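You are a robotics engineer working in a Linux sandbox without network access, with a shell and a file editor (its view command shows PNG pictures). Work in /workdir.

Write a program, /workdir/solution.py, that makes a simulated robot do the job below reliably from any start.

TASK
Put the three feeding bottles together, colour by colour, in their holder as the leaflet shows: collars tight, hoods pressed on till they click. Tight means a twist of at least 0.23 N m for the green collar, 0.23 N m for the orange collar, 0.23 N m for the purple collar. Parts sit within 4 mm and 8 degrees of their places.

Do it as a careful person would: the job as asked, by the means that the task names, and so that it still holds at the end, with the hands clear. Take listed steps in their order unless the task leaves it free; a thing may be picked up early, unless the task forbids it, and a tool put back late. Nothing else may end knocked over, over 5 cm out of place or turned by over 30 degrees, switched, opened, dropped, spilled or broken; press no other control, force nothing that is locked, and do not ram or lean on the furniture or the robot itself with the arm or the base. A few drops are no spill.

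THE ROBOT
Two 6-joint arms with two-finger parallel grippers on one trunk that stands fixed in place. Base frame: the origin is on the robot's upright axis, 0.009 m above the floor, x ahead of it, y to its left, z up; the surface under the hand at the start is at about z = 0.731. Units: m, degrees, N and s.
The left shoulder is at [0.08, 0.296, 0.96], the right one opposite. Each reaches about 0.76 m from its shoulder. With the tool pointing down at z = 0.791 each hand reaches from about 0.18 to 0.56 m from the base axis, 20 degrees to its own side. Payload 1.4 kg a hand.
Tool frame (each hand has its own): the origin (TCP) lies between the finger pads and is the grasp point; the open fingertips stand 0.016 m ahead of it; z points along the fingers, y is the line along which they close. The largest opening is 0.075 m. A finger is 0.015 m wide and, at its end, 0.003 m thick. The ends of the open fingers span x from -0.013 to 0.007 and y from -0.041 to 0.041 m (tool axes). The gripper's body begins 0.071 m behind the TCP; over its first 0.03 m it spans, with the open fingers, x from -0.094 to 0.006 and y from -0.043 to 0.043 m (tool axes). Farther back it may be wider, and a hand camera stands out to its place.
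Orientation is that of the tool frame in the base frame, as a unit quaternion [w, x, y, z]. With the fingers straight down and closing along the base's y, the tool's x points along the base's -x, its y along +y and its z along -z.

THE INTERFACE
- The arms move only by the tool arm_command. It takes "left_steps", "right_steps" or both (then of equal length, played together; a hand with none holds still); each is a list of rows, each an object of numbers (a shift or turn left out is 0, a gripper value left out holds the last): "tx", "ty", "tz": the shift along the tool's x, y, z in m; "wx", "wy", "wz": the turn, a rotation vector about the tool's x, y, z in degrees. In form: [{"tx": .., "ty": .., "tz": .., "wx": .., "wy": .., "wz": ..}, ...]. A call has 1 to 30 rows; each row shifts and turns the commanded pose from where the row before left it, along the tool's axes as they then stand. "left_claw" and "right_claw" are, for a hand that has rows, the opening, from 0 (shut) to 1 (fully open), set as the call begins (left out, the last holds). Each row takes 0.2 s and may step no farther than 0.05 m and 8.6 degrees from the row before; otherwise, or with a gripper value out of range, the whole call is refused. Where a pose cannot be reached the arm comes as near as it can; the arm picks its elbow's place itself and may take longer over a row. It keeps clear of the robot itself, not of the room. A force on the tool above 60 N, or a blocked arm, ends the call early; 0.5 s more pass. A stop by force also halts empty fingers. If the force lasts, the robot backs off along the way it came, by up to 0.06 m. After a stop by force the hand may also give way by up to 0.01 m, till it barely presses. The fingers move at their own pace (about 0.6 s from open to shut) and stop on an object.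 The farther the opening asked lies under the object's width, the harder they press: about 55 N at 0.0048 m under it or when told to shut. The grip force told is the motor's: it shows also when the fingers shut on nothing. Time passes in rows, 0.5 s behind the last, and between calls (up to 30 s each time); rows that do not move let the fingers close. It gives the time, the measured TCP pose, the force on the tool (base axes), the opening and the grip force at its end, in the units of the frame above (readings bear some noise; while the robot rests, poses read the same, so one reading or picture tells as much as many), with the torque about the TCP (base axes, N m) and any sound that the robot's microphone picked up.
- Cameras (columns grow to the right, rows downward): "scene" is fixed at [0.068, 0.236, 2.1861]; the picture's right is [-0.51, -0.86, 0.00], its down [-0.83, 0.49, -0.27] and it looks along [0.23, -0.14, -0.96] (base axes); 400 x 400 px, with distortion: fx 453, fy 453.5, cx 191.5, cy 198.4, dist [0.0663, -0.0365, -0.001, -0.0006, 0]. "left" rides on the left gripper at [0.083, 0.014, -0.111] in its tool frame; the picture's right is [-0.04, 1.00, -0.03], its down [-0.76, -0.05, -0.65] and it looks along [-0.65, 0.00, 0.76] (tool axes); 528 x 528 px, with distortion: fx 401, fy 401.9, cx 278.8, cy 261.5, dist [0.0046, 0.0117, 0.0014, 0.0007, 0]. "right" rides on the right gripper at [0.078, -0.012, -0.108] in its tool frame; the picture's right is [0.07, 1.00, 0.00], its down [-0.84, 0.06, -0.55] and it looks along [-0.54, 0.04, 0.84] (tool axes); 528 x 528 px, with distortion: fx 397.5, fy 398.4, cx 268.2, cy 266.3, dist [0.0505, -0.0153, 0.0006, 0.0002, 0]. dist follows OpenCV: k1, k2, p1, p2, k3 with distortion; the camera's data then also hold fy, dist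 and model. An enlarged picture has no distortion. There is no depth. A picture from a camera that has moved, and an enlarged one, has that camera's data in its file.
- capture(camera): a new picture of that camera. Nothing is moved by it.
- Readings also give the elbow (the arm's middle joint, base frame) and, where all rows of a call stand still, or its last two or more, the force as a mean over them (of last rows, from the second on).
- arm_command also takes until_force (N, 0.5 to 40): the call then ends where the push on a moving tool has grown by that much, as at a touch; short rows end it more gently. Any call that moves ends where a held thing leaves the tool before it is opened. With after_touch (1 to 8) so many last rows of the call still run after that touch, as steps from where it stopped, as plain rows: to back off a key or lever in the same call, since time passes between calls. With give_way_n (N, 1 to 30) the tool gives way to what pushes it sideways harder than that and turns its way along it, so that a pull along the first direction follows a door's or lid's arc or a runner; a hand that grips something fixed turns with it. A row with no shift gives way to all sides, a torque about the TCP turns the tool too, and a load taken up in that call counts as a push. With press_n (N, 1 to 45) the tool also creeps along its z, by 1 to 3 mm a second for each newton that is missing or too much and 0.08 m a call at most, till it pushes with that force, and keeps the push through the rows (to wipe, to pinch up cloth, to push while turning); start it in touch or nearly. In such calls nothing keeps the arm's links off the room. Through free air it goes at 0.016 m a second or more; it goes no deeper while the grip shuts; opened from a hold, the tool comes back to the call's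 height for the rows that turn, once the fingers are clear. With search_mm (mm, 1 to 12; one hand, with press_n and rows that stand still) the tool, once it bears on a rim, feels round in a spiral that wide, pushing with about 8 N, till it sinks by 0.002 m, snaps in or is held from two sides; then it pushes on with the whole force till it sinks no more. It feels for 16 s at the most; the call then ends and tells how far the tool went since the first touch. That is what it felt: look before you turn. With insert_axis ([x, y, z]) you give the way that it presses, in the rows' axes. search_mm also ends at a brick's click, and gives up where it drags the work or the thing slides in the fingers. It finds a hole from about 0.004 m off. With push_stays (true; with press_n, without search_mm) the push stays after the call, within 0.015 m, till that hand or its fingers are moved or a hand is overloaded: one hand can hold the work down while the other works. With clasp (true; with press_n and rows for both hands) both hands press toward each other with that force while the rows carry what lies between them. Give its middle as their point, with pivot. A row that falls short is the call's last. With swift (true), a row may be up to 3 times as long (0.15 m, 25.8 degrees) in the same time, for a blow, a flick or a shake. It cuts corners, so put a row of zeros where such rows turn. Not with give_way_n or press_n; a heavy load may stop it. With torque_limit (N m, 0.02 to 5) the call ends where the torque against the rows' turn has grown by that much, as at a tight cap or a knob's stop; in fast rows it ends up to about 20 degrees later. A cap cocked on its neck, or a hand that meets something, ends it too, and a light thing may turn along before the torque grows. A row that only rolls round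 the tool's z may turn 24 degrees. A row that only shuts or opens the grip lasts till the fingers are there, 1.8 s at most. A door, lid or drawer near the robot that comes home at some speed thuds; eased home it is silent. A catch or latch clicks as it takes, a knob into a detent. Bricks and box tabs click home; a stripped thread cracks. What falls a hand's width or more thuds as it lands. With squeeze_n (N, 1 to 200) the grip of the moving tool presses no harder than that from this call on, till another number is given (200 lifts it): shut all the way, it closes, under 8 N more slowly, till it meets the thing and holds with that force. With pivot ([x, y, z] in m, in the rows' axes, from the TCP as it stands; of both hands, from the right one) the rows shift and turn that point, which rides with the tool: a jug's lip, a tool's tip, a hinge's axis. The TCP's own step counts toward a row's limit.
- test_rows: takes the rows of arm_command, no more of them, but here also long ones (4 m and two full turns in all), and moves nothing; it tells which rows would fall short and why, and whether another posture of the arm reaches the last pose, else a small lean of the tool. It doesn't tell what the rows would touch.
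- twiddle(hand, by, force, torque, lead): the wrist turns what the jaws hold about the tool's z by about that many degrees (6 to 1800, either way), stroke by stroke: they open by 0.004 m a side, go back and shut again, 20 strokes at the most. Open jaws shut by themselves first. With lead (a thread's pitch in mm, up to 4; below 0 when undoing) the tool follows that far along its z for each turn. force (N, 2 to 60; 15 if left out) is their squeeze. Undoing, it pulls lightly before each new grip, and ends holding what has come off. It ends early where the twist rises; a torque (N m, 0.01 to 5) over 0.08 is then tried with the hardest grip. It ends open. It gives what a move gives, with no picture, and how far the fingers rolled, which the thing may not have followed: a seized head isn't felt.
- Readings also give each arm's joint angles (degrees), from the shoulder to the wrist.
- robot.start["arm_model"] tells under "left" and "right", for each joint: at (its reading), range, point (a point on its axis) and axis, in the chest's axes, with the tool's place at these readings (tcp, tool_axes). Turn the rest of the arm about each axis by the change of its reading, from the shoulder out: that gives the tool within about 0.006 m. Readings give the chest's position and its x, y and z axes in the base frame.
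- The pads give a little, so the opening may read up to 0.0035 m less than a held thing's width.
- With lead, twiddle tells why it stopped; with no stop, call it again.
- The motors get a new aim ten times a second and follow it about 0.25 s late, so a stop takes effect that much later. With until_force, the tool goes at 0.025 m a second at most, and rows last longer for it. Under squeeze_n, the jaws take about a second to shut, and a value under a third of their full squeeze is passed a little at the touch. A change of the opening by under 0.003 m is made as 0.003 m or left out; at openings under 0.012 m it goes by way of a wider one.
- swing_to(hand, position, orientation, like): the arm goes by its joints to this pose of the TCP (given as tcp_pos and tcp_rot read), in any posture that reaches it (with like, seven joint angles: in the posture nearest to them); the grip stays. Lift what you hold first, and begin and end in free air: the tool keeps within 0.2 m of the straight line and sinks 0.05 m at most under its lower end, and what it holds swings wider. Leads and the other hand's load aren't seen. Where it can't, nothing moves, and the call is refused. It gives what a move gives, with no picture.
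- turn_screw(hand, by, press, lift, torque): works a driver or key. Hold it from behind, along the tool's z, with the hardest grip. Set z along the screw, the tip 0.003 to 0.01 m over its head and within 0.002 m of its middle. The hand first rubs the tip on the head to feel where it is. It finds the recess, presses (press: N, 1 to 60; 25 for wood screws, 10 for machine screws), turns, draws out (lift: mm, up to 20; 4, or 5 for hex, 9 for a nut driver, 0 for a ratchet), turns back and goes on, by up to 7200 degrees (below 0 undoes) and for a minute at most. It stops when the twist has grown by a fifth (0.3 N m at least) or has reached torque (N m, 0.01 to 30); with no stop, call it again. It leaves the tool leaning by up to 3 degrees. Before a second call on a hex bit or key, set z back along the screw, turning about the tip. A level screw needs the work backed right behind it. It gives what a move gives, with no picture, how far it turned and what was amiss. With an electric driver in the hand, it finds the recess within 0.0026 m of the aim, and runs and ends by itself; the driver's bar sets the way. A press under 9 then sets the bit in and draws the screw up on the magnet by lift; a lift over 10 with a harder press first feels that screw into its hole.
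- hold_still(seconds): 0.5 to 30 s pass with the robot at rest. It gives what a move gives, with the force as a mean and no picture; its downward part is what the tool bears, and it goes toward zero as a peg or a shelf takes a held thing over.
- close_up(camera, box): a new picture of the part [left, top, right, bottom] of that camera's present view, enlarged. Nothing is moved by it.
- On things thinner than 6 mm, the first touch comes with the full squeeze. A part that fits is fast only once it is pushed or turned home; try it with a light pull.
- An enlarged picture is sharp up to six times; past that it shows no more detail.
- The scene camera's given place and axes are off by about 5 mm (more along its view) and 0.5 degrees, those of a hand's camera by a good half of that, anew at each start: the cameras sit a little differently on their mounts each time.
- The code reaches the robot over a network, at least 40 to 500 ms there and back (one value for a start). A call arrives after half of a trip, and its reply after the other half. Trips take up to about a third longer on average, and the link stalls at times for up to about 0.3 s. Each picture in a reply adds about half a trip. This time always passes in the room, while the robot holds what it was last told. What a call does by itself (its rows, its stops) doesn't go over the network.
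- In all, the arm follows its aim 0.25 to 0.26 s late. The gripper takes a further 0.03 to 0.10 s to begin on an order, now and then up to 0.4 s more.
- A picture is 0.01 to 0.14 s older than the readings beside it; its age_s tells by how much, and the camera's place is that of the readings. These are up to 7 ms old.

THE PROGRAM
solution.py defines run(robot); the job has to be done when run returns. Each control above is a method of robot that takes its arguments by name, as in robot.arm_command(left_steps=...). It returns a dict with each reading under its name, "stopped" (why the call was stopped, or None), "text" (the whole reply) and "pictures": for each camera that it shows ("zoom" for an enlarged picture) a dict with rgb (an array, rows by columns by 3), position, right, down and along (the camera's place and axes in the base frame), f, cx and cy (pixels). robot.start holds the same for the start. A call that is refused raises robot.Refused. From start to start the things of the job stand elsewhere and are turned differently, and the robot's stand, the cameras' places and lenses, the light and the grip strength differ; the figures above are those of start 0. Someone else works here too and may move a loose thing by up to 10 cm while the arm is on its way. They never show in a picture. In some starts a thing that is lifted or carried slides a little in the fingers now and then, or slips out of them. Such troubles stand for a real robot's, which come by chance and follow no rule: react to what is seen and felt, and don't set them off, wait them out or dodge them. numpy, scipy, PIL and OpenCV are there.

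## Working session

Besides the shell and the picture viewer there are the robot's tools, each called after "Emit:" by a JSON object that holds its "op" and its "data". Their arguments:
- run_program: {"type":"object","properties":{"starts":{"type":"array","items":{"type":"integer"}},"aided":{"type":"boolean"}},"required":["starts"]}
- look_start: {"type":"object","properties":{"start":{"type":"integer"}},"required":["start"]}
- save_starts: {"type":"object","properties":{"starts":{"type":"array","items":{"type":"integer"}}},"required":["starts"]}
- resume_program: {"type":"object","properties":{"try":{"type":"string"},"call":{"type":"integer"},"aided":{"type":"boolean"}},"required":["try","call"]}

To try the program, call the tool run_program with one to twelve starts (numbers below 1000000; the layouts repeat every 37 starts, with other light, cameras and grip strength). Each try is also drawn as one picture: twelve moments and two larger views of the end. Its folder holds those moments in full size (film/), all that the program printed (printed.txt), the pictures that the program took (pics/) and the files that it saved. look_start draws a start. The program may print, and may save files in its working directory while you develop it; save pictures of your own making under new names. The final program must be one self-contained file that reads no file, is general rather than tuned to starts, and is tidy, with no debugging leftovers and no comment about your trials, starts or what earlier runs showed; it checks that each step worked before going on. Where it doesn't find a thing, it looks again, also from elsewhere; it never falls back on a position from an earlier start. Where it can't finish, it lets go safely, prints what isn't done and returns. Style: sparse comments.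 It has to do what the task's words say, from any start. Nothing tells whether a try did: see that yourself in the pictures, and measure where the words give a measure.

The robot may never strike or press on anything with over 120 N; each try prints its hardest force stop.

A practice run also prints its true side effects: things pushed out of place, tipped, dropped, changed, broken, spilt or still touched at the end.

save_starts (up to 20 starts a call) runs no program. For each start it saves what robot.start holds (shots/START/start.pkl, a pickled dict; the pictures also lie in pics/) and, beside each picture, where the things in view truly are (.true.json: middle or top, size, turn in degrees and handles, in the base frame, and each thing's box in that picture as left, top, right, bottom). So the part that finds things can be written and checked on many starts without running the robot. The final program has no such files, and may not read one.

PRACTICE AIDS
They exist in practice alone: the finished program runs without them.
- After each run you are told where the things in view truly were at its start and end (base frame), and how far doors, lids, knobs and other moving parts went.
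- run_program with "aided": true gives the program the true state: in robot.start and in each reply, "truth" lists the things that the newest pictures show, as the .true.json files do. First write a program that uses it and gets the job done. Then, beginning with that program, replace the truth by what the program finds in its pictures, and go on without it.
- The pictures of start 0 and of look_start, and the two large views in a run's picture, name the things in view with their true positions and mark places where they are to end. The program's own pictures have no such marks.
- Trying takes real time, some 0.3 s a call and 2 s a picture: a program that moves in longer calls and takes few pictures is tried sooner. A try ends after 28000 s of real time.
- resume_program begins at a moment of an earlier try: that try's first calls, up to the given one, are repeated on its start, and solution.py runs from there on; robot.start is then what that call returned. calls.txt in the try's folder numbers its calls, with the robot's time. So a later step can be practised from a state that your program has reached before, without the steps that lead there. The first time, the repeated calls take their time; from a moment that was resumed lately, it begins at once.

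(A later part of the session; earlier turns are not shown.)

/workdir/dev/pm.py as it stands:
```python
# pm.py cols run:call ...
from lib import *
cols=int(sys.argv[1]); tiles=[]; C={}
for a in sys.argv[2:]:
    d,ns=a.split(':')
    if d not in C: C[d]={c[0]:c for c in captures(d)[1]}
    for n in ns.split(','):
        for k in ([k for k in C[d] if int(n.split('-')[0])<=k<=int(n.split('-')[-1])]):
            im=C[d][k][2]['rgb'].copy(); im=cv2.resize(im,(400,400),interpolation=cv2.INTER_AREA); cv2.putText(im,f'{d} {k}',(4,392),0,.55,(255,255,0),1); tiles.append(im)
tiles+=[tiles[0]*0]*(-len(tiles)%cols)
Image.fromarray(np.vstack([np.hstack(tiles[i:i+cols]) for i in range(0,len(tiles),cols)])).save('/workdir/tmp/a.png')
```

```bash
cd /workdir; W=170 ./T 031_start19 221 365 | grep -v "view" | head -100
```

```text
[221 521.5] misfit purple bottle 0.892 0.8582 [-0.045 0.238 0.311] [-0.051 -0.279 0.]
[221 521.5] T holder [0.592, -0.109] z0.73 yaw-92.0 tilt0 bottle [0.589, -0.193] z0.739 yaw94.0 tilt0 
[221 521.5] CHECKPOINT s1
[221 521.5] plan nipple 13.8085
[221 521.5] relay 0.5625 4.0 [0.414 -0.069 0.734]
[221 521.5] hover left nipple [0.504 0.202 0.739] 0.0 [-12.3 50.2 84. 33.9 2.3 1.8]
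[232 555.9] shut 0.0276 gap 0.005 F [0.4 0.2 0.6] M [-0.06 0.03 0.] open 21.9 12.5
[233 555.9] T nipple [0.515, 0.295] z0.734 yaw101.0 tilt0 nipple [0.5, 0.209] z0.734 yaw-17.0 tilt0 nipple [0.478, 0.112] z0.734 yaw-18.0 tilt0 
[234 560.0] hover left nipple [0.414 -0.069 0.734] 0.0 [-45.4 64.1 57.4 46. 2. 1.3]
[241 579.7] stoop [4.5 -5.2 16.9] [0. 1.62 -1.09 0.52 0.15 0.08] [-1.1 1.6 -0.1]
[242 582.1] stoop [0.21 -0.16 1.69] [-0.05 1.69 -0.7 0.19 0.21 0.12] [-1.3 1.7 0.8]
[243 583.6] stoop [-1.14 0.68 -0.69] [0.04 1.82 -0.89 0.26 0.07 0.04] [-1.8 2.3 0.7]
[247 590.4] recapture nipple 0.8217 [1.85 0.11 0.]
[247 590.4] hover right nipple [0.416 -0.069 0.734] 0.0 [34.9 29.1 133.4 -28.8 0.8 -3.2]
[259 626.4] shut 0.0277 gap 0.006 F [-0.4 -0.5 0.1] M [0. 0.01 0.] open 21.9 5.5
[260 626.4] T nipple [0.515, 0.295] z0.734 yaw101.0 tilt0 nipple [0.416, -0.063] z0.73 yaw-51.0 tilt0 nipple [0.478, 0.112] z0.734 yaw-18.0 tilt0 
[261 630.5] hover right nipple [0.595 -0.036 0.847] 0.0 [27.6 46.5 70.5 17.2 1.2 -2.7]
[265 638.5] T nipple [0.515, 0.295] z0.734 yaw101.0 tilt0 nipple [0.595, -0.024] z0.867 yaw-57.0 tilt0 nipple [0.478, 0.112] z0.734 yaw-18.0 tilt0 
[265 638.5] held nipple 0.7404 [1.72 -0.2 -1.25] [-0.32 0.106 0.266]
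[265 638.5] held soft -2.6441 -0.6392
[269 651.0] stoop [2.9 2.6 15.6] [-0.08 0.78 0.25 -0.1 0.04 -0.06] [0.8 -0.4 1.]
[270 653.5] stoop [1.7 2. 5.9] [-0.05 1.44 0.2 0.03 -0.09 -0.08] [-2. -0.6 0.3]
[271 655.1] stoop [1.81 1.42 3.67] [-0.03 1.91 0.18 0.13 0.02 -0.01] [-1.6 -0.7 0.9]
[273 656.5] T bottle [0.595, -0.025] z0.739 yaw-121.0 tilt0 nipple [0.515, 0.295] z0.734 yaw101.0 tilt0 nipple [0.598, -0.023] z0.846 yaw-57.0 tilt0 nipple [0.478, 0.112]
[276 661.5] T nipple [0.515, 0.295] z0.734 yaw101.0 tilt0 nipple [0.595, -0.026] z0.858 yaw-57.0 tilt1 nipple [0.478, 0.112] z0.734 yaw-18.0 tilt0 
[276 661.5] held nipple 0.5944 [1.13 -0.23 -0.78] [-0.303 0.122 0.252]
[276 661.5] held search 0.6182 [1.14 -0.23 -0.78] [-0.309 0.123 0.257]
[276 661.5] held soft -1.8513 -0.4477
[278 667.8] stoop [0.9 0.9 11.4] [-0.02 0.34 -0.42 0.17 -0.1 -0.17] [-1.1 -0.3 0.2]
[279 669.8] stoop [1.4 0.3 10.4] [0.03 1.43 -0.45 0.29 0.01 -0.14] [-1. -0.6 0.2]
[280 671.9] stoop [0.18 0.05 2.85] [0.01 1.76 -0.34 0.22 -0.05 -0.15] [-1.9 -1.4 0.1]
[282 673.3] T bottle [0.595, -0.025] z0.739 yaw-121.0 tilt0 nipple [0.515, 0.295] z0.734 yaw101.0 tilt0 nipple [0.597, -0.025] z0.845 yaw-57.0 tilt0 nipple [0.478, 0.112]
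[285 678.5] T nipple [0.515, 0.295] z0.734 yaw101.0 tilt0 nipple [0.595, -0.026] z0.86 yaw-57.0 tilt1 nipple [0.478, 0.112] z0.734 yaw-18.0 tilt0 
[285 678.5] held nipple 0.714 [0.073 -0.369 0.21] [-0.102 0.133 0.084]
[285 678.5] held soft -0.7366 -0.1778
[289 691.0] stoop [2. 1.2 15.3] [-0.06 1.22 -0.16 -0.01 0.28 0.09] [-1.8 -0.9 -0.4]
[290 693.4] stoop [0.59 0.78 2.78] [-0.14 1.44 0.01 0.02 0.38 0.1] [-2.6 -1.9 0.6]
[291 694.8] stoop [0.59 0.78 2.68] [-0.14 1.82 0. 0.03 0.38 0.1] [-2.4 -0.7 0.1]
[293 696.2] T bottle [0.595, -0.025] z0.739 yaw-121.0 tilt0 nipple [0.515, 0.295] z0.734 yaw101.0 tilt0 nipple [0.599, -0.023] z0.845 yaw-57.0 tilt1 nipple [0.478, 0.112]
[296 701.4] T nipple [0.515, 0.295] z0.734 yaw101.0 tilt0 nipple [0.596, -0.022] z0.859 yaw-56.0 tilt0 nipple [0.478, 0.112] z0.734 yaw-18.0 tilt0 
[296 701.4] held nipple 0.7573 [0.013 -0.225 0.129] [-0.291 0.13 0.242]
[296 701.4] held soft -0.328 -0.0792
[300 713.5] stoop [0.8 0.3 10.2] [-0.04 0.16 -0.48 0.13 0.07 -0.1] [-1.2 -0.5 -0.7]
[301 715.5] stoop [0.5 1.1 9.5] [-0.08 1.2 -0.58 0.29 -0.04 -0.13] [-0.7 -0.4 0.7]
[302 717.5] stoop [0.14 0.49 4.11] [-0.05 1.65 -0.47 0.28 -0.01 -0.] [-1.9 -0.7 0.9]
[304 718.9] T bottle [0.595, -0.025] z0.739 yaw-121.0 tilt0 nipple [0.515, 0.295] z0.734 yaw101.0 tilt0 nipple [0.598, -0.022] z0.846 yaw-56.0 tilt1 nipple [0.478, 0.112]
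[307 724.0] T nipple [0.515, 0.295] z0.734 yaw101.0 tilt0 nipple [0.594, -0.023] z0.863 yaw-56.0 tilt0 nipple [0.478, 0.112] z0.734 yaw-18.0 tilt0 
[307 724.0] held nipple 0.851 [-0.237 -0.214 0.381] [-0.287 0.205 0.238]
[307 724.0] held soft -0.0885 -0.0214
[311 736.3] stoop [1.4 1.1 12.7] [-0.05 0.86 -0.79 0.44 0.05 0.02] [-0.3 -0.9 -0.1]
[312 738.6] stoop [0.5 0.8 5.6] [-0.07 1.49 -0.85 0.56 0.01 -0.01] [-3.3 -1.9 0.2]
[313 740.2] stoop [0.24 0.71 3.] [-0.09 1.82 -0.7 0.47 0.04 -0.1] [-3.1 -0.5 0.6]
[315 741.6] T bottle [0.595, -0.025] z0.739 yaw-121.0 tilt0 nipple [0.515, 0.295] z0.734 yaw101.0 tilt0 nipple [0.6, -0.025] z0.845 yaw-56.0 tilt1 nipple [0.478, 0.112] z
[317 746.7] TROUBLE the nipple doesnt go down into its place
[317 746.7] CHECKPOINT trouble
[325 764.3] misfit green bottle 0.9337 0.8392 [0.161 0.403 0.522] [-0.259 -0.345 0.]
[328 767.3] misfit orange bottle 0.9569 0.8217 [-0.055 0.021 -0.27] [-0.182 -0.041 0.]
[331 770.4] misfit purple bottle 0.891 0.8275 [-0.165 -0.107 -0.079] [0.065 0.099 -0.]
[332 770.4] T nipple [0.515, 0.295] z0.734 yaw101.0 tilt0 nipple [0.28, -0.431] z0.978 yaw-117.0 tilt28 nipple [0.478, 0.112] z0.734 yaw-18.0 tilt0 
[332 770.4] held nipple 0.6965 [-0.131 -0.393 0.929] [-0.167 0.192 0.139]
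[332 770.4] held soft -1.856 -0.4472
[332 770.4] hover right nipple [0.457 -0.116 0.734] 0.0006 [26.6 31.8 128.9 -26.5 1. -3.1]
[342 801.3] stoop [6.5 4.5 14.2] [-0.17 1.22 -0.54 0.52 0.15 0.16] [-1.5 -0.4 1.2]
[343 803.5] stoop [-0.72 0.68 -1.52] [-0.08 1.1 -0.69 0.81 -0.07 0.08] [-1.7 -0.2 1.]
[346 810.1] plan nipple 15.7003
[346 810.1] relay 0.5625 4.0127 [0.414 -0.069 0.734]
[346 810.1] hover left nipple [0.521 0.288 0.739] 0.0 [-1.5 51.4 81.7 34.9 2.4 2.]
[358 843.0] >> arm_command stopped in row 2 (left hand): the held thing left the tool; the commanded pose is now the measured one [stopped in row 2 (left hand): the held 
[359 844.6] TROUBLE the left arm was stopped (stopped in row 2 (left hand): the held thing left the tool; the commanded pose is now the measured one)
[359 844.6] CHECKPOINT trouble
```

```bash
cd /workdir; for s in 7 0 20 18; do echo == $s; ./L 031_start$s | awk '/CHECKPOINT s1/{f=1} /CHECKPOINT s2/{f=0} f' | grep -E "stoop|TROUBLE|misfit nipple|held|shut" | cut -c1-130 | head -42; done
```

```text
== 7
[148 327.4] shut 0.0246 gap 0.003 F [-0.2 0.2 -0.6] M [0.01 0.04 0.] open 19.3 3.7
[154 339.2] held nipple 0.7425 [-0.032 0.005 -0.344] [-0.027 0.011 0.01]
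[154 339.2] held soft 0.4304 0.2797
[157 348.4] stoop [1.7 -1.5 12.5] [0.06 0.95 -0.29 -0.02 -0.04 -0.03] [-1.6 1.3 0.5]
[158 350.6] stoop [0.34 -0.39 3.16] [0.02 1.41 -0.34 0.06 0.06 -0.05] [-0.9 1.1 0.2]
[159 352.2] stoop [-0.891 0.033 -0.748] [0.05 1.53 -0.49 0.11 0.07 -0.12] [-1.8 1.2 0.]
[163 358.7] misfit nipple 0.9282 1.0 [-0.039 0.544 0.315] [-0.568 -0.485 0.]
[170 379.2] shut 0.0246 gap 0.003 F [0.7 0.4 0.1] M [0.01 0.01 -0.01] open 20.5 6.0
[176 392.1] held nipple 0.5817 [0.54 -0.1 -1.13] [0.167 0.116 -0.078]
[176 392.1] held search 0.6619 [1.22 0.08 -1.89] [0.066 0.032 -0.031]
[176 392.1] held soft 0.5573 0.3
[180 404.2] stoop [2.6 -2.5 12.7] [0.02 0.21 -0.17 0.1 -0.02 -0.11] [-2.5 1.4 -0.9]
[181 406.4] stoop [2.3 -2.8 11.9] [0.07 1.67 -0.33 0.28 -0.04 -0.15] [-1. 0.6 -0.1]
[182 408.4] stoop [0.564 -0.477 -0.835] [0.04 1.78 -0.48 0.34 -0.09 -0.1] [-1.6 1. 2.3]
[186 414.9] misfit nipple 0.9637 1.0 [0.06 0.25 -2.8] [-0.668 -0.447 0.]
[193 434.9] shut 0.0246 gap 0.004 F [1.2 -0.3 0.4] M [0.01 0.05 0.01] open 20.9 5.1
[199 448.1] held nipple 0.2924 [-0.085 0.227 -0.34] [-0.013 0.008 0.009]
[199 448.1] held search 0.4133 [6.7 0.5 -0.7] [-0.003 -0.015 0.002]
[199 448.1] held soft -14.6507 -5.4588
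[202 457.7] stoop [1.7 -1.8 14.6] [0.03 0.87 0.17 -0.37 -0.15 0.01] [-0.6 1. 0.5]
[203 459.9] stoop [0.4 -1. 7.] [0.07 1.72 0.01 -0.27 -0.09 -0.01] [-0.2 0.6 0.1]
[204 461.6] stoop [1.9 -2. 6.6] [0.01 2.34 0.18 0.05 -0.03 0.07] [-1.6 0.2 2.7]
[209 468.0] held nipple 0.1624 [0.118 0.271 -0.855] [-0.032 -0.005 0.023]
[209 468.0] held search 0.4257 [3.6 0.14 2.27] [-0.165 0.035 0.117]
[209 468.0] held soft -12.3626 -4.5233
[215 486.1] stoop [-0.2 -0.9 9.9] [0.05 0.44 -0.81 0.26 -0.08 -0.01] [-2.2 1.8 0.3]
[216 488.0] stoop [-0. -0.6 9.4] [0.01 1.53 -0.93 0.38 -0.06 0.02] [-1.1 1.2 0.3]
[217 490.0] stoop [-0.65 -0.02 3.71] [0.02 1.9 -0.71 0.21 -0.06 -0.07] [-2.2 1.8 0.7]
[222 496.3] held nipple 0.1855 [-4.6 -1. 7.] [-0.01 -0.024 0.007]
[222 496.3] held search 0.4257 [3.91 0.03 2.14] [-0.043 -0.077 0.031]
[222 496.3] held soft -12.8847 -4.7359
[226 508.9] stoop [1.9 -1.1 14.9] [-0.12 1.12 0.14 -0.36 0.1 0.08] [0. 0.6 0.7]
[227 511.0] stoop [0.7 -0.5 7.1] [-0.03 1.99 -0.05 -0.18 -0.02 0.05] [-1.9 2.1 0.7]
[228 512.8] stoop [3.5 -3.6 7.] [-0.04 2.59 -0.02 0.87 0.02 0.07] [-2.8 1.5 3.1]
[233 519.3] held nipple 0.2355 [-3.7 -0.9 5.3] [0.015 -0.024 -0.01]
[233 519.3] held search 0.4363 [3.24 -0.07 2.5] [-0.011 -0.006 0.007]
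[233 519.3] held soft -11.9158 -4.3485
[241 544.0] stoop [3.6 -2.6 17.6] [-0.12 1.24 0.55 -0.45 0.02 0.02] [-0.1 0.6 1.1]
[242 546.4] stoop [1.4 -2.3 7.2] [0.05 2.2 0.19 -0.11 -0.03 0.01] [-2.6 2.7 2.8]
[243 548.2] stoop [4.1 -4.2 6.9] [-0.06 2.86 0.17 0.78 0.09 0.] [-2.3 2.9 3.7]
[248 554.5] held nipple 0.1392 [0.017 0.12 -0.832] [0.007 0.03 -0.005]
[248 554.5] held search 0.5306 [3.19 -0.22 2.58] [0.137 0.08 -0.097]
== 0
[137 301.6] shut 0.0246 gap 0.003 F [0.4 -0.1 0.5] M [-0.04 0. 0.] open 17.9 18.2
[143 313.1] held nipple 0.6625 [0.44 -0.055 -0.11] [0.082 0.033 -0.014]
[143 313.1] held soft -0.4079 -0.4012
[146 323.3] stoop [3.1 -0.8 12.5] [-0.07 0.99 -0.23 -0.06 0.1 -0.17] [0.4 0.2 0.7]
[147 325.4] stoop [0.29 -0.7 2.83] [0.05 1.4 -0.21 -0.13 0.04 -0.2] [-1.6 0.4 -0.1]
[148 326.8] stoop [-0.316 -0.332 0.34] [-0.02 1.7 -0.43 0.06 0.2 -0.05] [-1.4 0.4 -0.2]
[152 333.1] misfit nipple 0.7086 1.0 [-0.46 0.64 2.62] [-0.525 -0.389 0.]
[159 352.9] shut 0.0246 gap 0.002 F [-0.8 -0.6 0.9] M [0. 0.01 -0.03] open 18.3 7.7
[165 365.6] held nipple 0.6267 [0.056 0.04 -0.179] [-0.006 0.005 0.002]
[165 365.6] held search 0.6335 [0.071 0.057 -0.219] [-0.026 -0.003 0.01]
[165 365.6] held soft 0.1011 0.0706
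[168 374.6] stoop [1.5 -1.1 10.] [-0.03 0.48 -0.48 0.03 0.11 -0.09] [-1.2 1.1 -0.3]
[169 376.5] stoop [1.4 -1.2 9.5] [-0.05 1.75 -0.62 0.18 0.25 0.02] [-1.5 0.8 0.9]
[170 378.4] stoop [-1.26 -0.34 -0.94] [0.02 1.7 -0.51 0.04 0.17 0.01] [-1.8 0.8 1.]
[174 384.8] misfit nipple 0.81 1.0 [-0.2 -0.6 -5.3] [-0.402 -0.785 0.]
[182 407.6] shut 0.0246 gap 0.005 F [-0.8 -0.7 -0.2] M [0.04 -0.01 -0.03] open 27.7 12.0
[188 421.0] held nipple 0.7959 [0.346 0.124 0.641] [-0.091 0.078 0.042]
[188 421.0] held soft -1.3095 -0.737
[191 430.2] stoop [2.3 -1.3 12.4] [-0.03 0.75 -0.3 -0.08 0.1 -0.06] [-2.2 1.3 0.3]
[192 432.3] stoop [1.8 -0.3 8.6] [-0.14 1.72 -0.24 -0.15 0.26 -0.02] [-1.1 0.7 -0.1]
[193 434.0] stoop [-0.063 0.13 -0.802] [-0.04 1.7 -0.17 -0.13 0.16 -0.03] [-1.9 2.1 1.3]
[197 440.6] misfit nipple 0.859 1.0 [0.081 0.828 0.724] [-0.484 -0.454 0.]
== 20
[166 368.6] shut 0.0253 gap 0.003 F [0.9 0.1 0.7] M [0.03 0.01 0.02] open 21.1 6.1
[172 380.3] held nipple 0.435 [-0.93 -0.35 3.03] [0.011 -0.026 -0.002]
[172 380.3] held search 0.671 [1.57 0.21 0.2] [-0.133 -0.055 0.024]
[172 380.3] held soft -1.9808 -2.0441
[174 386.8] stoop [3.4 -0.5 13.] [-0.03 1.16 -0.45 0.09 0.07 -0.18] [-0.7 0.3 0.4]
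[175 388.9] stoop [0.43 0.41 2.32] [-0.15 1.49 -0.36 -0.04 0.09 -0.18] [-1.6 -0.7 0.5]
[176 390.3] stoop [-0.3 0.317 -0.511] [-0.13 1.58 -0.41 0.02 0.1 -0.09] [-2.8 0.1 0.8]
[180 396.9] misfit nipple 0.644 1.0 [-0.18 0.47 2.47] [-0.32 -0.666 0.]
[188 420.3] shut 0.0253 gap 0.004 F [-0.7 -0.3 0.1] M [0.01 -0.04 0.02] open 20.5 6.7
[194 433.2] held nipple 0.6772 [0.076 0.004 -0.202] [0.001 -0.056 -0.]
[194 433.2] held soft 0.0636 0.0533
[197 442.6] stoop [3.1 -0.3 12.] [-0.09 0.7 -0.1 -0.14 0.2 -0.05] [-1.2 -0.9 -0.7]
[198 444.8] stoop [2.1 -0.1 8.] [-0.07 1.82 -0.19 -0.07 0.12 -0.06] [-0.1 -0.3 1.2]
[199 446.6] stoop [-0.14 0.46 -1.61] [-0.08 1.62 0.04 -0.25 0.1 -0.07] [-2. 1.9 0.4]
[203 453.4] misfit nipple 0.7014 1.0 [0.25 -0.89 -4.02] [-0.42 -0.667 0.]
[210 475.1] shut 0.0253 gap 0.003 F [-0.4 0.6 0.1] M [0.01 0.03 -0.03] open 20.8 6.0
[216 488.9] held nipple 0.7275 [0.442 0.072 -0.231] [-0.07 0.002 0.026]
[216 488.9] held soft -0.4057 -0.2901
[219 498.1] stoop [2.5 -0.4 10.8] [-0.11 0.55 -0.59 0.3 0.18 -0.13] [1.6 0. -0.4]
[220 500.1] stoop [2.1 -0.3 8.6] [-0.08 1.46 -0.32 0.07 0.13 -0.03] [-3. 0.8 0.4]
[221 501.9] stoop [0.52 0.07 1.31] [-0.05 1.88 -0.62 0.35 0.1 -0.07] [-1.2 1.2 0.6]
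[225 508.6] misfit nipple 0.7193 1.0 [0.4 -0.461 -0.908] [-0.375 -0.707 0.]
== 18
[201 473.6] >> arm_command stopped in row 2 (left hand): the held thing left the tool; the commanded pose is now the measured one 
[202 475.2] TROUBLE the left arm was stopped (stopped in row 2 (left hand): the held thing left the tool; the commanded pose is no
[227 530.0] shut 0.0268 gap 0.004 F [0.7 -0.2 0.7] M [0.01 -0.02 -0.01] open 19.0 15.5
[235 552.0] stoop [5.1 -6.3 19.2] [0.01 1.41 0.86 -0.84 0.04 -0.05] [0.1 0. 1.7]
[236 554.7] stoop [-0.54 0.19 -1.07] [0. 1.83 -0.14 -0.04 0.05 -0.09] [-1.7 1.1 0.9]
[254 602.9] shut 0.0268 gap 0.015 F [-0.9 -0.8 -0.3] M [-0.01 -0.03 -0.02] open 30.6 9.8
[260 614.9] held nipple 0.2975 [-1.14 -0.76 1.39] [0.056 -0.009 -0.039]
[260 614.9] held search 0.5069 [11.3 0.8 14.4] [-0.081 0.007 0.056]
[260 614.9] held soft -42.9552 -18.7691
[269 642.3] stoop [-0.7 1.6 7.4] [-0.36 -0.15 -1.43 0.98 -1. 0.38] [-0.4 -0.9 0.1]
[270 644.3] stoop [-0.9 1.6 6.9] [-0.31 0.6 -1.36 0.9 -1.19 0.28] [-1.9 -0.5 0.2]
[271 646.1] stoop [-1.66 1.49 2.53] [-0.4 0.92 -1.25 0.8 -1. 0.32] [-2.7 -1.4 0.7]
[276 652.7] held nipple 0.1797 [0.79 -0.4 -1.86] [0.16 -0.068 -0.11]
[276 652.7] held search 0.2556 [10.9 -0.2 19.] [-0.016 -0.084 0.011]
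[276 652.7] held soft 0.776 0.3371
[285 680.5] stoop [-3.3 2.4 7.8] [-0.44 0.41 -2.22 1.19 -0.93 0.48] [-2.7 -2.3 -0.2]
[286 682.3] stoop [-3.2 1.9 6.9] [-0.37 1.11 -2.08 1.07 -0.98 0.45] [-3. -1.1 0.5]
[287 684.1] stoop [-4.72 1.16 -1.38] [-0.34 1.11 -2.16 1.16 -1.01 0.48] [-2.7 -1.2 1.2]
[291 690.8] misfit nipple 0.2988 0.9091 [0.54 -3.09 0.24] [-0.482 0.347 0.]
[291 690.8] TROUBLE the nipple doesnt seem to sit right
[296 696.7] misfit nipple 0.3389 0.9091 [-0.5 -2.43 -0.71] [0.478 -0.97 0.]
[299 701.0] misfit nipple 0.2562 0.9451 [-0.25 -1.05 1.1] [-1.36 0.62 0.]
[302 706.4] misfit nipple 0.4099 1.0 [-0.14 0.24 -4.35] [0.47 1.27 -0.]
[335 781.9] shut 0.0268 gap 0.014 F [0.5 0.1 0.1] M [-0.01 -0.02 0.02] open 31.0 12.3
[336 783.9] shut 0.0268 gap 0.014 F [-0.3 0.2 -0.9] M [0.05 0.03 -0.01] open 27.7 11.9
[342 796.3] held nipple 0.2559 [-1.65 -0.63 1.73] [-0.052 0.068 0.043]
[342 796.3] held search 0.2803 [-1.69 -0.62 1.8] [-0.055 0.063 0.045]
[342 796.3] held soft 0.9038 0.1802
[356 830.5] stoop [-1.1 1.4 6.2] [-0.42 -0.66 -0.99 0.53 -0.91 0.51] [0.1 -0.2 0.6]
[357 832.4] stoop [-1.2 1.9 5.7] [-0.49 0.02 -1.04 0.61 -0.86 0.55] [0. -0.6 1.3]
[358 834.0] stoop [-1.2 1.6 5.4] [-0.39 0.65 -0.95 0.5 -1.09 0.42] [-1.6 -0.1 0.5]
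[363 840.8] held nipple 0.2558 [-1.19 -0.61 1.54] [-0.026 0.007 0.021]
[363 840.8] held search 0.2899 [-0.6 -0.51 2.58] [0.004 0.043 -0.003]
[363 840.8] held soft -0.2794 -0.0561
[377 876.2] stoop [-0. 0.9 10.8] [-0.29 0.58 -1.78 1.34 -1.07 0.46] [-2.7 -1.1 -0.5]
[378 878.2] stoop [-1.58 0.49 3.08] [-0.31 1.12 -2.17 1.72 -1.06 0.4] [-3.6 -0.8 -0.5]
[379 879.9] stoop [-1.62 0.77 2.58] [-0.34 1.39 -1.97 1.55 -1.1 0.32] [-3.5 -1.7 2.6]
[384 886.5] held nipple 0.2334 [0.29 -1.17 -0.02] [0.003 0.036 -0.002]
[384 886.5] held search 0.3614 [13.3 -0.7 8.8] [-0.057 0.156 0.047]
[384 886.5] held soft -51.2448 -16.686
[393 914.1] stoop [-1.96 2.22 3.74] [-0.4 -0.7 -1.98 1.52 -0.94 0.47] [1. -0.5 0.5]
[394 915.7] stoop [-2.2 2.46 3.44] [-0.47 -0.39 -1.74 1.24 -0.8 0.51] [0. 0.7 -0.9]
```

```bash
cd /workdir; W=200 ./T 031_start19 247 269 xxx | cut -c1-170;  W=200 ./T 031_start7 186 200 xxx | cut -c1-200; cd dev; python3 pm.py 4 031_start19:248-273 031_start7:187-199 031_start18:255,260 031_start0:183,188
```

```text
[247 590.4] recapture nipple 0.8217 [1.85 0.11 0.]
[247 590.4] view gc:0.79/0.3 oc:0.88/0.3 pr:0.85/0.4 cn:0.81/0.3 [-0.08 -0.13 -0.01 0.06 0.11 -0.18]
[247 590.4] hover right nipple [0.416 -0.069 0.734] 0.0 [34.9 29.1 133.4 -28.8 0.8 -3.2]
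[253 605.9] view cn:0.86/0.3 cn:0.74/0.3 gr:0.82/0.4 gb:0.78!0.1 or:0.81/0.7 ob:0.70!0.2 cn:0.87/0.4 [0.04 -0.1 -0.01 -0.05 0.2 0.1]
[255 614.5] settle [1.88 -0.27 1.91] [-0.12 -0.22 0.44 -0.13 0.07 0.06]
[256 617.5] settle [1.31 0.22 0.49] [-0.05 0.18 0.13 0.06 0.02 0.05]
[257 620.5] settle [-1.19 -1.06 -1.59] [-0.02 0.68 0.27 -0.06 0.04 0.06]
[258 623.6] settle [-0.92 -1.02 -0.76] [-0. 0.5 0.41 -0.13 -0.08 0.01]
[259 626.4] shut 0.0277 gap 0.006 F [-0.4 -0.5 0.1] M [0. 0.01 0.] open 21.9 5.5
[260 626.4] T nipple [0.515, 0.295] z0.734 yaw101.0 tilt0 nipple [0.416, -0.063] z0.73 yaw-51.0 tilt0 nipple [0.478, 0.112] z0.734 yaw-18.0 tilt0 
[261 630.5] hover right nipple [0.595 -0.036 0.847] 0.0 [27.6 46.5 70.5 17.2 1.2 -2.7]
[265 638.5] view gb:0.75/0.3 [0.14 0.01 -0.03 -0.07 0.02 -0.]
[265 638.5] T nipple [0.515, 0.295] z0.734 yaw101.0 tilt0 nipple [0.595, -0.024] z0.867 yaw-57.0 tilt0 nipple [0.478, 0.112] z0.734 yaw-18.0 tilt0 
[265 638.5] held nipple 0.7404 [1.72 -0.2 -1.25] [-0.32 0.106 0.266]
[265 638.5] held soft -2.6441 -0.6392
[267 645.6] settle [-0.764 -0.887 -0.311] [-0.07 0.26 0.99 -0.55 0.08 0.11]
[268 648.6] settle [0.45 1.02 0.24] [0.03 0.42 0.08 -0.14 0.08 0.08]
[269 651.0] stoop [2.9 2.6 15.6] [-0.08 0.78 0.25 -0.1 0.04 -0.06] [0.8 -0.4 1.]
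[186 414.9] view oh:0.95/0.2 ob:0.61/0.3 cn:0.95/0.7 pr:0.77!0.2 pb:0.86/0.2 [-0.04 0.04 0.01 -0.03 0. 0.]
[186 414.9] misfit nipple 0.9637 1.0 [0.06 0.25 -2.8] [-0.668 -0.447 0.]
[186 414.9] T holder [0.452, -0.059] z0.749 yaw-99.0 tilt0 nipple [0.453, -0.059] z0.849 yaw1.0 tilt0 bottle [0.453, -0.059] z0.757 yaw168.0 tilt0 nipple [0.383, 0.253] z0.753 yaw-53.0 tilt0 nipple [0
[186 414.9] plan nipple 3.1698
[186 414.9] hover left nipple [0.385 0.253 0.754] 0.1073 [-5.2 15.1 147.3 -17.1 -8.5 -9.1]
[190 424.3] view cn:0.91/0.3 gr:0.90/0.2 [-0.01 0.01 0.01 0. -0.01 0.]
[192 432.3] settle [0.424 0.454 0.627] [0.03 -0.05 0.67 -0.38 0.07 0.03]
[193 434.9] shut 0.0246 gap 0.004 F [1.2 -0.3 0.4] M [0.01 0.05 0.01] open 20.9 5.1
[194 434.9] T nipple [0.453, -0.059] z0.849 yaw1.0 tilt0 nipple [0.384, 0.253] z0.753 yaw-53.0 tilt0 nipple [0.464, 0.015] z0.849 yaw67.0 tilt0 
[195 438.9] hover left nipple [0.444 -0.132 0.85] 0.0 [-48.2 48.1 64.2 31.3 -1.9 1.9]
[199 448.1] view oh:0.77/0.3 gh:0.82/0.5 ph:0.79/0.3 cn:0.91/0.5 pb:0.85/0.3 [-0.02 -0.02 0. 0.03 0.03 0.]
[199 448.1] T nipple [0.453, -0.059] z0.849 yaw1.0 tilt0 nipple [0.44, -0.132] z0.863 yaw-83.0 tilt0 nipple [0.464, 0.015] z0.849 yaw67.0 tilt0 
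[199 448.1] held nipple 0.2924 [-0.085 0.227 -0.34] [-0.013 0.008 0.009]
[199 448.1] held search 0.4133 [6.7 0.5 -0.7] [-0.003 -0.015 0.002]
[199 448.1] held soft -14.6507 -5.4588
```

View /workdir/tmp/a.png

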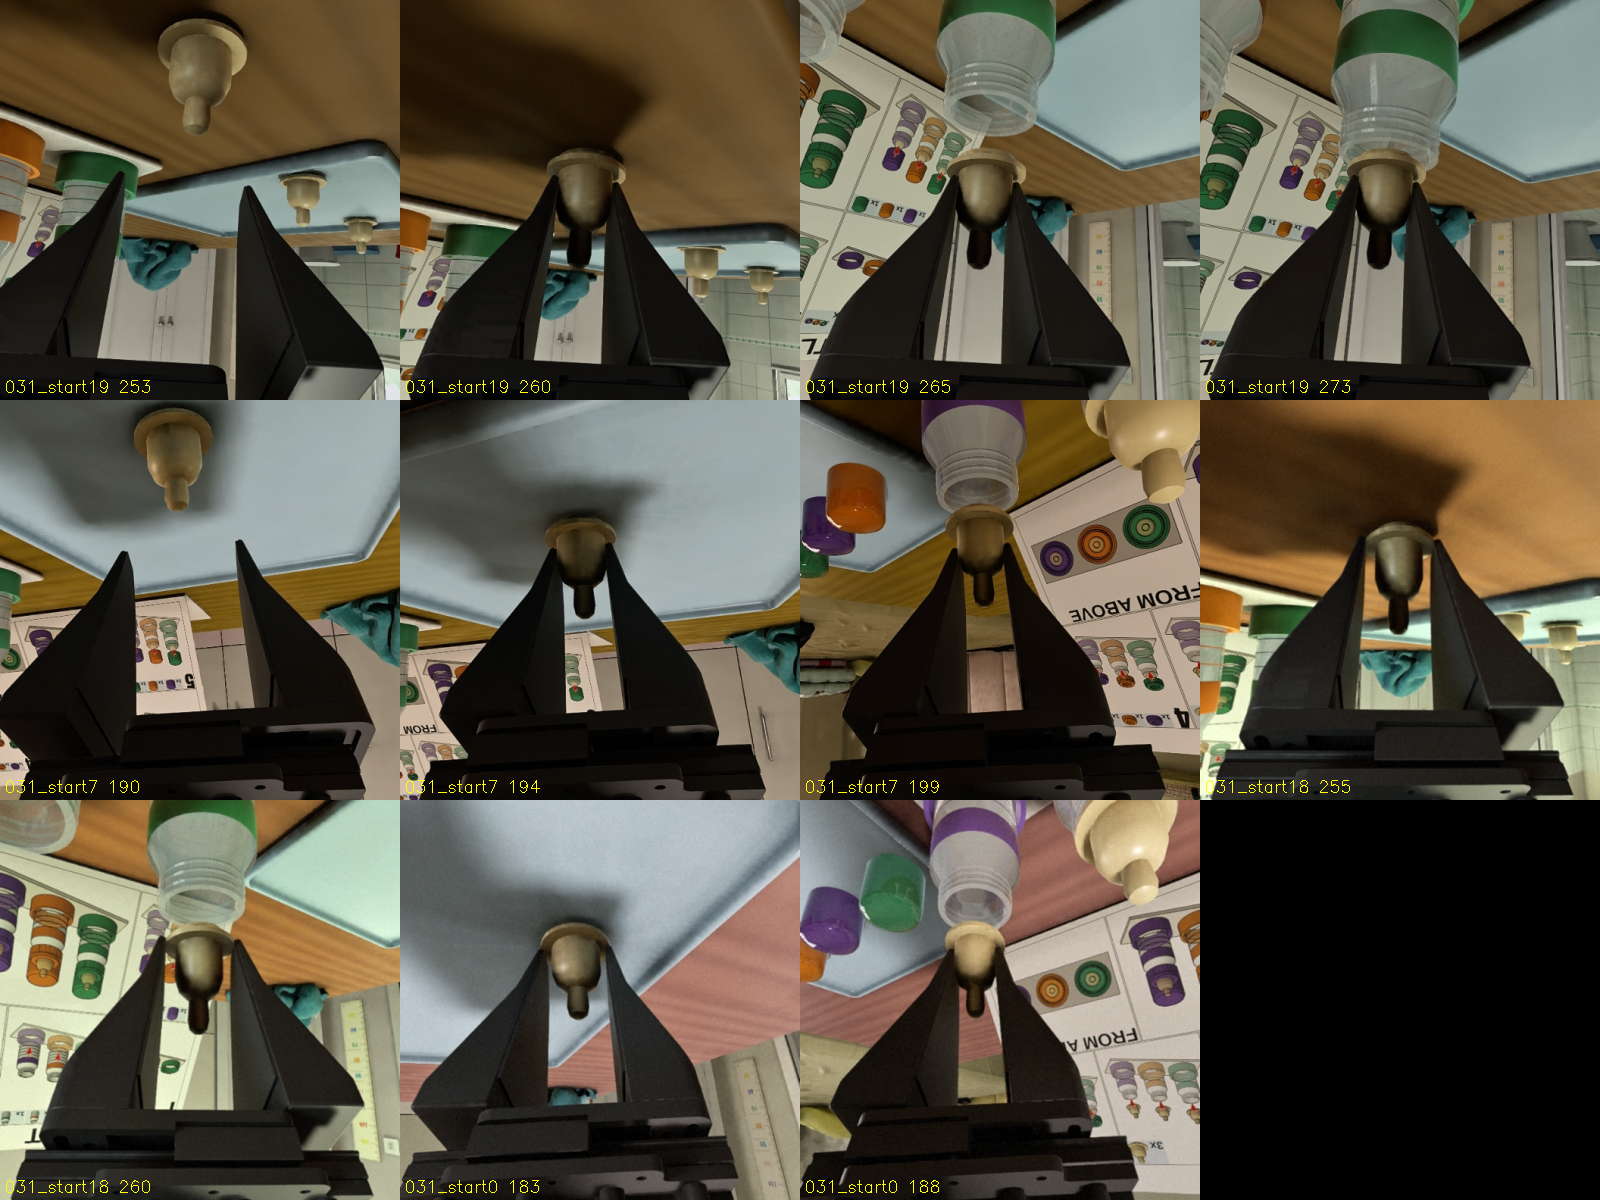

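```bash
cd /workdir; W=190 ./T 031_start19 1150 1322 | grep -v "stoop" | head -64; cd dev; python3 pm.py 4 031_start19:1155,1172-1204,1290-1330,1353
```

```text
[1155 2651.6] view gr:0.69!0.1 gb:0.80/0.2 or:0.92!0.4 ob:0.93/0.3 cn:0.88/0.5 pr:0.00!0.0 pb:0.87/0.4 cn:0.75/0.6 [0.04 -0. -0. -0.03 -0.11 0.04]
[1155 2651.6] misfit nipple 0.8366 1.0 [-0.1 0.177 0.771] [-0.015 -0.648 0.]
[1155 2651.6] T holder [0.592, -0.109] z0.73 yaw-92.0 tilt0 nipple [0.592, -0.109] z0.842 yaw47.0 tilt0 nipple [0.591, -0.193] z0.842 yaw-73.0 tilt0 bottle [0.59, -0.193] z0.739 yaw94.0 tilt
[1155 2651.6] CHECKPOINT s2
[1155 2651.6] plan green collar 5.8047
[1155 2651.6] hover right green collar [0.394 -0.36 0.738] 1.6401 [1.1 21.8 145.9 -21.4 -28.6 -45.]
[1159 2661.1] view gc:0.87/0.3 oh:0.92/0.6 pc:0.97/0.2 oc:0.89/0.2 gh:0.75/1.4 ph:0.88/1.2 [0.29 -0.08 0.09 -0.02 -0. -0.04]
[1164 2677.1] shut 0.0522 gap 0.004 F [-0.3 0.9 -0.1] M [0.02 0.02 0.] open 50.7 54.1
[1165 2677.1] T collar [0.4, -0.35] z0.734 yaw-30.0 tilt0 
[1166 2681.1] hover right green collar [0.596 -0.037 0.844] 0.16 [30.3 49.2 67.5 19.7 -13.2 -20.7]
[1170 2690.5] recapture nipple 0.5465 [-0.45 1.48 0.]
[1170 2690.5] view gb:0.42!0.2 cn:0.31!1.0 cn:0.98/0.2 [0.08 -0.02 -0.02 -0.02 0.01 0.]
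[1170 2690.5] T collar [0.594, -0.028] z0.899 yaw27.0 tilt1 
[1170 2690.5] held green collar 0.0788 [3.3 -1.15 -4.2] [0.974 0.862 -0.816]
[1170 2690.5] held search 1.0 [1.78 -0.64 -0.] [-0.023 0.135 0.02]
[1173 2694.5] view gr:0.72!0.1 gb:0.77/0.3 cn:0.25!1.0 ob:0.95!0.1 cn:1.00/0.3 [-0. 0.08 0.02 -0.01 -0.05 -0.]
[1180 2717.2] push 0 err [3. 1.6 11.3] [0.8 -0.9 -0.1] gap 0.042 F [-1.5 -0.9 5.6] M [0.06 0.07 -0.01] open 50.7 53.9
[1181 2723.0] push 0.002 err [2.4 1.9 11.] [0.9 -1. -0.1] gap 0.042 F [0.5 -0.3 6.7] M [0.05 0.14 0.] open 50.7 53.5
[1182 2728.8] push 0.004 err [2.9 1.6 10.5] [0.6 -0.6 -0.2] gap 0.041 F [-1.4 0.2 5.8] M [0. 0.08 0.02] open 50.7 53.8
[1184 2730.2] T bottle [0.596, -0.025] z0.739 yaw-150.0 tilt1 collar [0.603, -0.023] z0.854 yaw27.0 tilt1 collar [0.422, -0.42] z0.734 yaw-137.0 tilt0 collar [0.441, -0.483] z0.734 yaw91.0 t
[1187 2736.1] recapture nipple 0.3806 [5.7 1.9 0.]
[1187 2736.1] view gb:0.57!0.2 cn:0.42!1.0 cn:0.98/0.2 [-0.03 -0.02 -0.01 -0.01 -0.01 0.01]
[1187 2736.1] T collar [0.597, -0.026] z0.906 yaw27.0 tilt1 
[1187 2736.1] held green collar 0.9774 [0.044 -0.607 0.099] [-0.219 0.804 0.184]
[1190 2739.4] view gr:0.74!0.2 gb:0.75/0.3 cn:0.33!1.0 ob:0.73/0.8 cn:0.96/0.4 [0.04 0.09 0.06 0.11 0.01 0.]
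[1198 2765.9] push 0 err [1.5 3.5 9.] [0.9 -0.8 0.1] gap 0.040 F [-2.2 -1.5 5.7] M [0.07 0. 0.01] open 50.5 53.6
[1199 2771.7] push 0.002 err [1.2 1.1 8.5] [0.6 -0.2 -0.1] gap 0.039 F [-1.5 -0.3 4.5] M [0.03 0.1 0.] open 50.5 53.5
[1200 2777.6] push 0.004 err [0.5 2.4 8.6] [0.9 -0.7 0.1] gap 0.039 F [-0.2 -0.7 4.5] M [0.04 0.02 0.02] open 50.5 53.5
[1202 2779.0] T bottle [0.596, -0.024] z0.738 yaw-152.0 tilt1 collar [0.6, -0.022] z0.85 yaw27.0 tilt2 collar [0.422, -0.42] z0.734 yaw-137.0 tilt0 collar [0.441, -0.483] z0.734 yaw91.0 tilt
[1204 2785.2] TROUBLE the green collar doesnt go down into its place
[1204 2785.2] CHECKPOINT trouble
[1211 2799.0] view oh:0.84/0.3 gr:0.84!0.3 gb:0.83/0.2 cn:0.49!1.0 pr:0.87!0.4 pb:0.87/0.3 cn:0.87/0.4 or:0.75!0.6 ob:0.90/0.2 cn:0.92/0.3 [0.01 -0.02 -0.02 -0.05 0.01 0.07]
[1211 2799.0] misfit nipple 0.8167 0.9703 [0.43 1.83 -1.25] [6.6 -3.9 0.]
[1214 2802.6] view gr:0.90!0.1 gb:0.77/0.2 cn:0.53!0.9 pr:0.65!0.3 pb:0.87/0.3 cn:1.00/0.5 or:0.82!0.2 ob:0.86/0.2 cn:0.95/0.3 [-0.03 0. -0.02 -0.08 -0.08 0.06]
[1214 2802.6] misfit nipple 0.9725 0.9794 [0.52 1.94 -0.56] [8.9 -1.6 0.]
[1217 2806.7] view oh:0.81/0.3 gr:0.76!0.5 gb:0.81/0.2 cn:0.43!0.9 pr:0.99!0.4 pb:0.86/0.4 gh:0.80/1.3 ph:0.75/0.9 or:0.82!0.4 ob:0.83/0.3 cn:0.89/0.5 [-0.19 0.07 -0.01 -0.09 0.03 0.09]
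[1217 2806.7] misfit nipple 0.6432 0.9118 [0.93 1.75 -0.29] [1.66 -2.87 0.]
[1220 2811.5] view oh:0.91/0.3 gb:0.79/0.3 cn:0.46!0.9 pr:0.79!0.6 pb:0.88/0.2 cn:0.91/0.4 or:0.91!0.1 ob:0.90/0.3 cn:0.89/0.4 [-0.04 -0. -0.01 -0.03 -0.07 -0.]
[1220 2811.5] misfit nipple 0.9048 0.87 [-0.228 0.003 0.624] [0.083 -0.072 0.]
[1223 2814.5] view oh:0.86/0.2 pr:0.76!0.6 pb:0.83/0.3 cn:0.95/0.4 ph:0.85/0.3 or:0.94!0.1 ob:0.86/0.3 cn:0.95/0.3 gh:0.83/0.2 [0.03 0.07 0.01 -0.07 0.07 0.03]
[1223 2814.5] misfit nipple 0.9491 0.783 [0.3 0.8 9.] [1.74 1.73 -0.]
[1224 2814.5] T collar [0.276, -0.432] z0.979 yaw-13.0 tilt30 
[1224 2814.5] held green collar 0.9662 [0.136 -0.535 -0.222] [-0.227 0.151 0.197]
[1224 2814.5] hover right green collar [0.395 -0.36 0.738] 4.0805 [1.2 22.3 146. -22.8 -29. -44.7]
[1236 2846.8] plan green collar 5.6986
[1236 2846.8] hover right green collar [0.395 -0.36 0.738] 1.4871 [0.7 22.2 145.4 -21.3 -28. -44.7]
[1240 2852.0] view oh:0.81/0.8 pc:0.96/0.2 oc:0.83/0.2 ph:0.89/1.0 gh:0.80/0.4 gc:0.81/0.3 [0.23 -0.02 -0.02 -0.07 0.09 -0.05]
[1244 2865.4] shut 0.0522 gap 0.004 F [0.5 -0.2 -0.1] M [-0.01 0. 0.02] open 50.5 54.5
[1245 2865.4] T collar [0.399, -0.35] z0.734 yaw-30.0 tilt0 
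[1246 2869.5] hover right green collar [0.597 -0.036 0.844] 0.1879 [30.3 49.6 66.6 20.3 -13. -20.6]
[1250 2878.7] view gb:0.64/0.7 cn:0.42!1.0 cn:0.96/0.4 [-0.17 0.05 -0.01 -0.06 -0.04 0.01]
[1250 2878.7] T collar [0.595, -0.029] z0.899 yaw26.0 tilt1 
[1250 2878.7] held green collar 0.9777 [1.11 -0.52 0.31] [-0.172 -0.054 0.144]
[1256 2902.5] push 0 err [-2.83 -1.37 -1.9] [-0.4 0.4 0.2] gap 0.028 F [-1.8 -0.5 2.7] M [0.01 -0.06 0.04] open 50.5 54.3
[1260 2912.8] view gb:1.00!0.0 cn:0.49!0.4 gc:0.88/0.3 cn:0.99/0.2 [-0.05 0.02 0.01 -0. -0.01 0.01]
[1260 2912.8] misfit green collar 0.8922 0.746 [-0.039 0.182 0.373] [0.035 0.124 -0.]
[1260 2912.8] T holder [0.592, -0.109] z0.73 yaw-92.0 tilt0 bottle [0.596, -0.026] z0.739 yaw-156.0 tilt0 collar [0.596, -0.026] z0.839 yaw26.0 tilt0 
[1260 2912.8] plan orange collar 2.5803
[1260 2912.8] hover right orange collar [0.414 -0.431 0.738] 0.1703 [-17.3 26.4 133.1 -13. -9.4 -21.5]
[1264 2923.4] view pc:0.72/0.2 oc:0.83/0.3 gh:0.75/0.3 ph:0.86/0.3 [0.36 0.02 -0.03 -0.08 0.09 -0.08]
[1267 2933.2] shut 0.0522 gap 0.003 F [0.3 -0.7 -0.2] M [0.03 -0.03 -0.01] open 51.2 53.7
[1268 2933.2] T collar [0.421, -0.421] z0.734 yaw-137.0 tilt0 
[1269 2937.3] hover right orange collar [0.591 -0.119 0.844] 0.16 [21.7 48.6 64.4 33.3 -8.9 -21.6]
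[1273 2946.3] view gr:0.91!0.1 gb:0.85/0.3 cn:0.38!0.4 gc:0.86/0.3 ob:0.84/0.7 cn:0.73/0.5 pb:0.63/1.0 cn:0.84/0.5 [0.04 -0.02 0.08 0.28 0.14 0.03]
```

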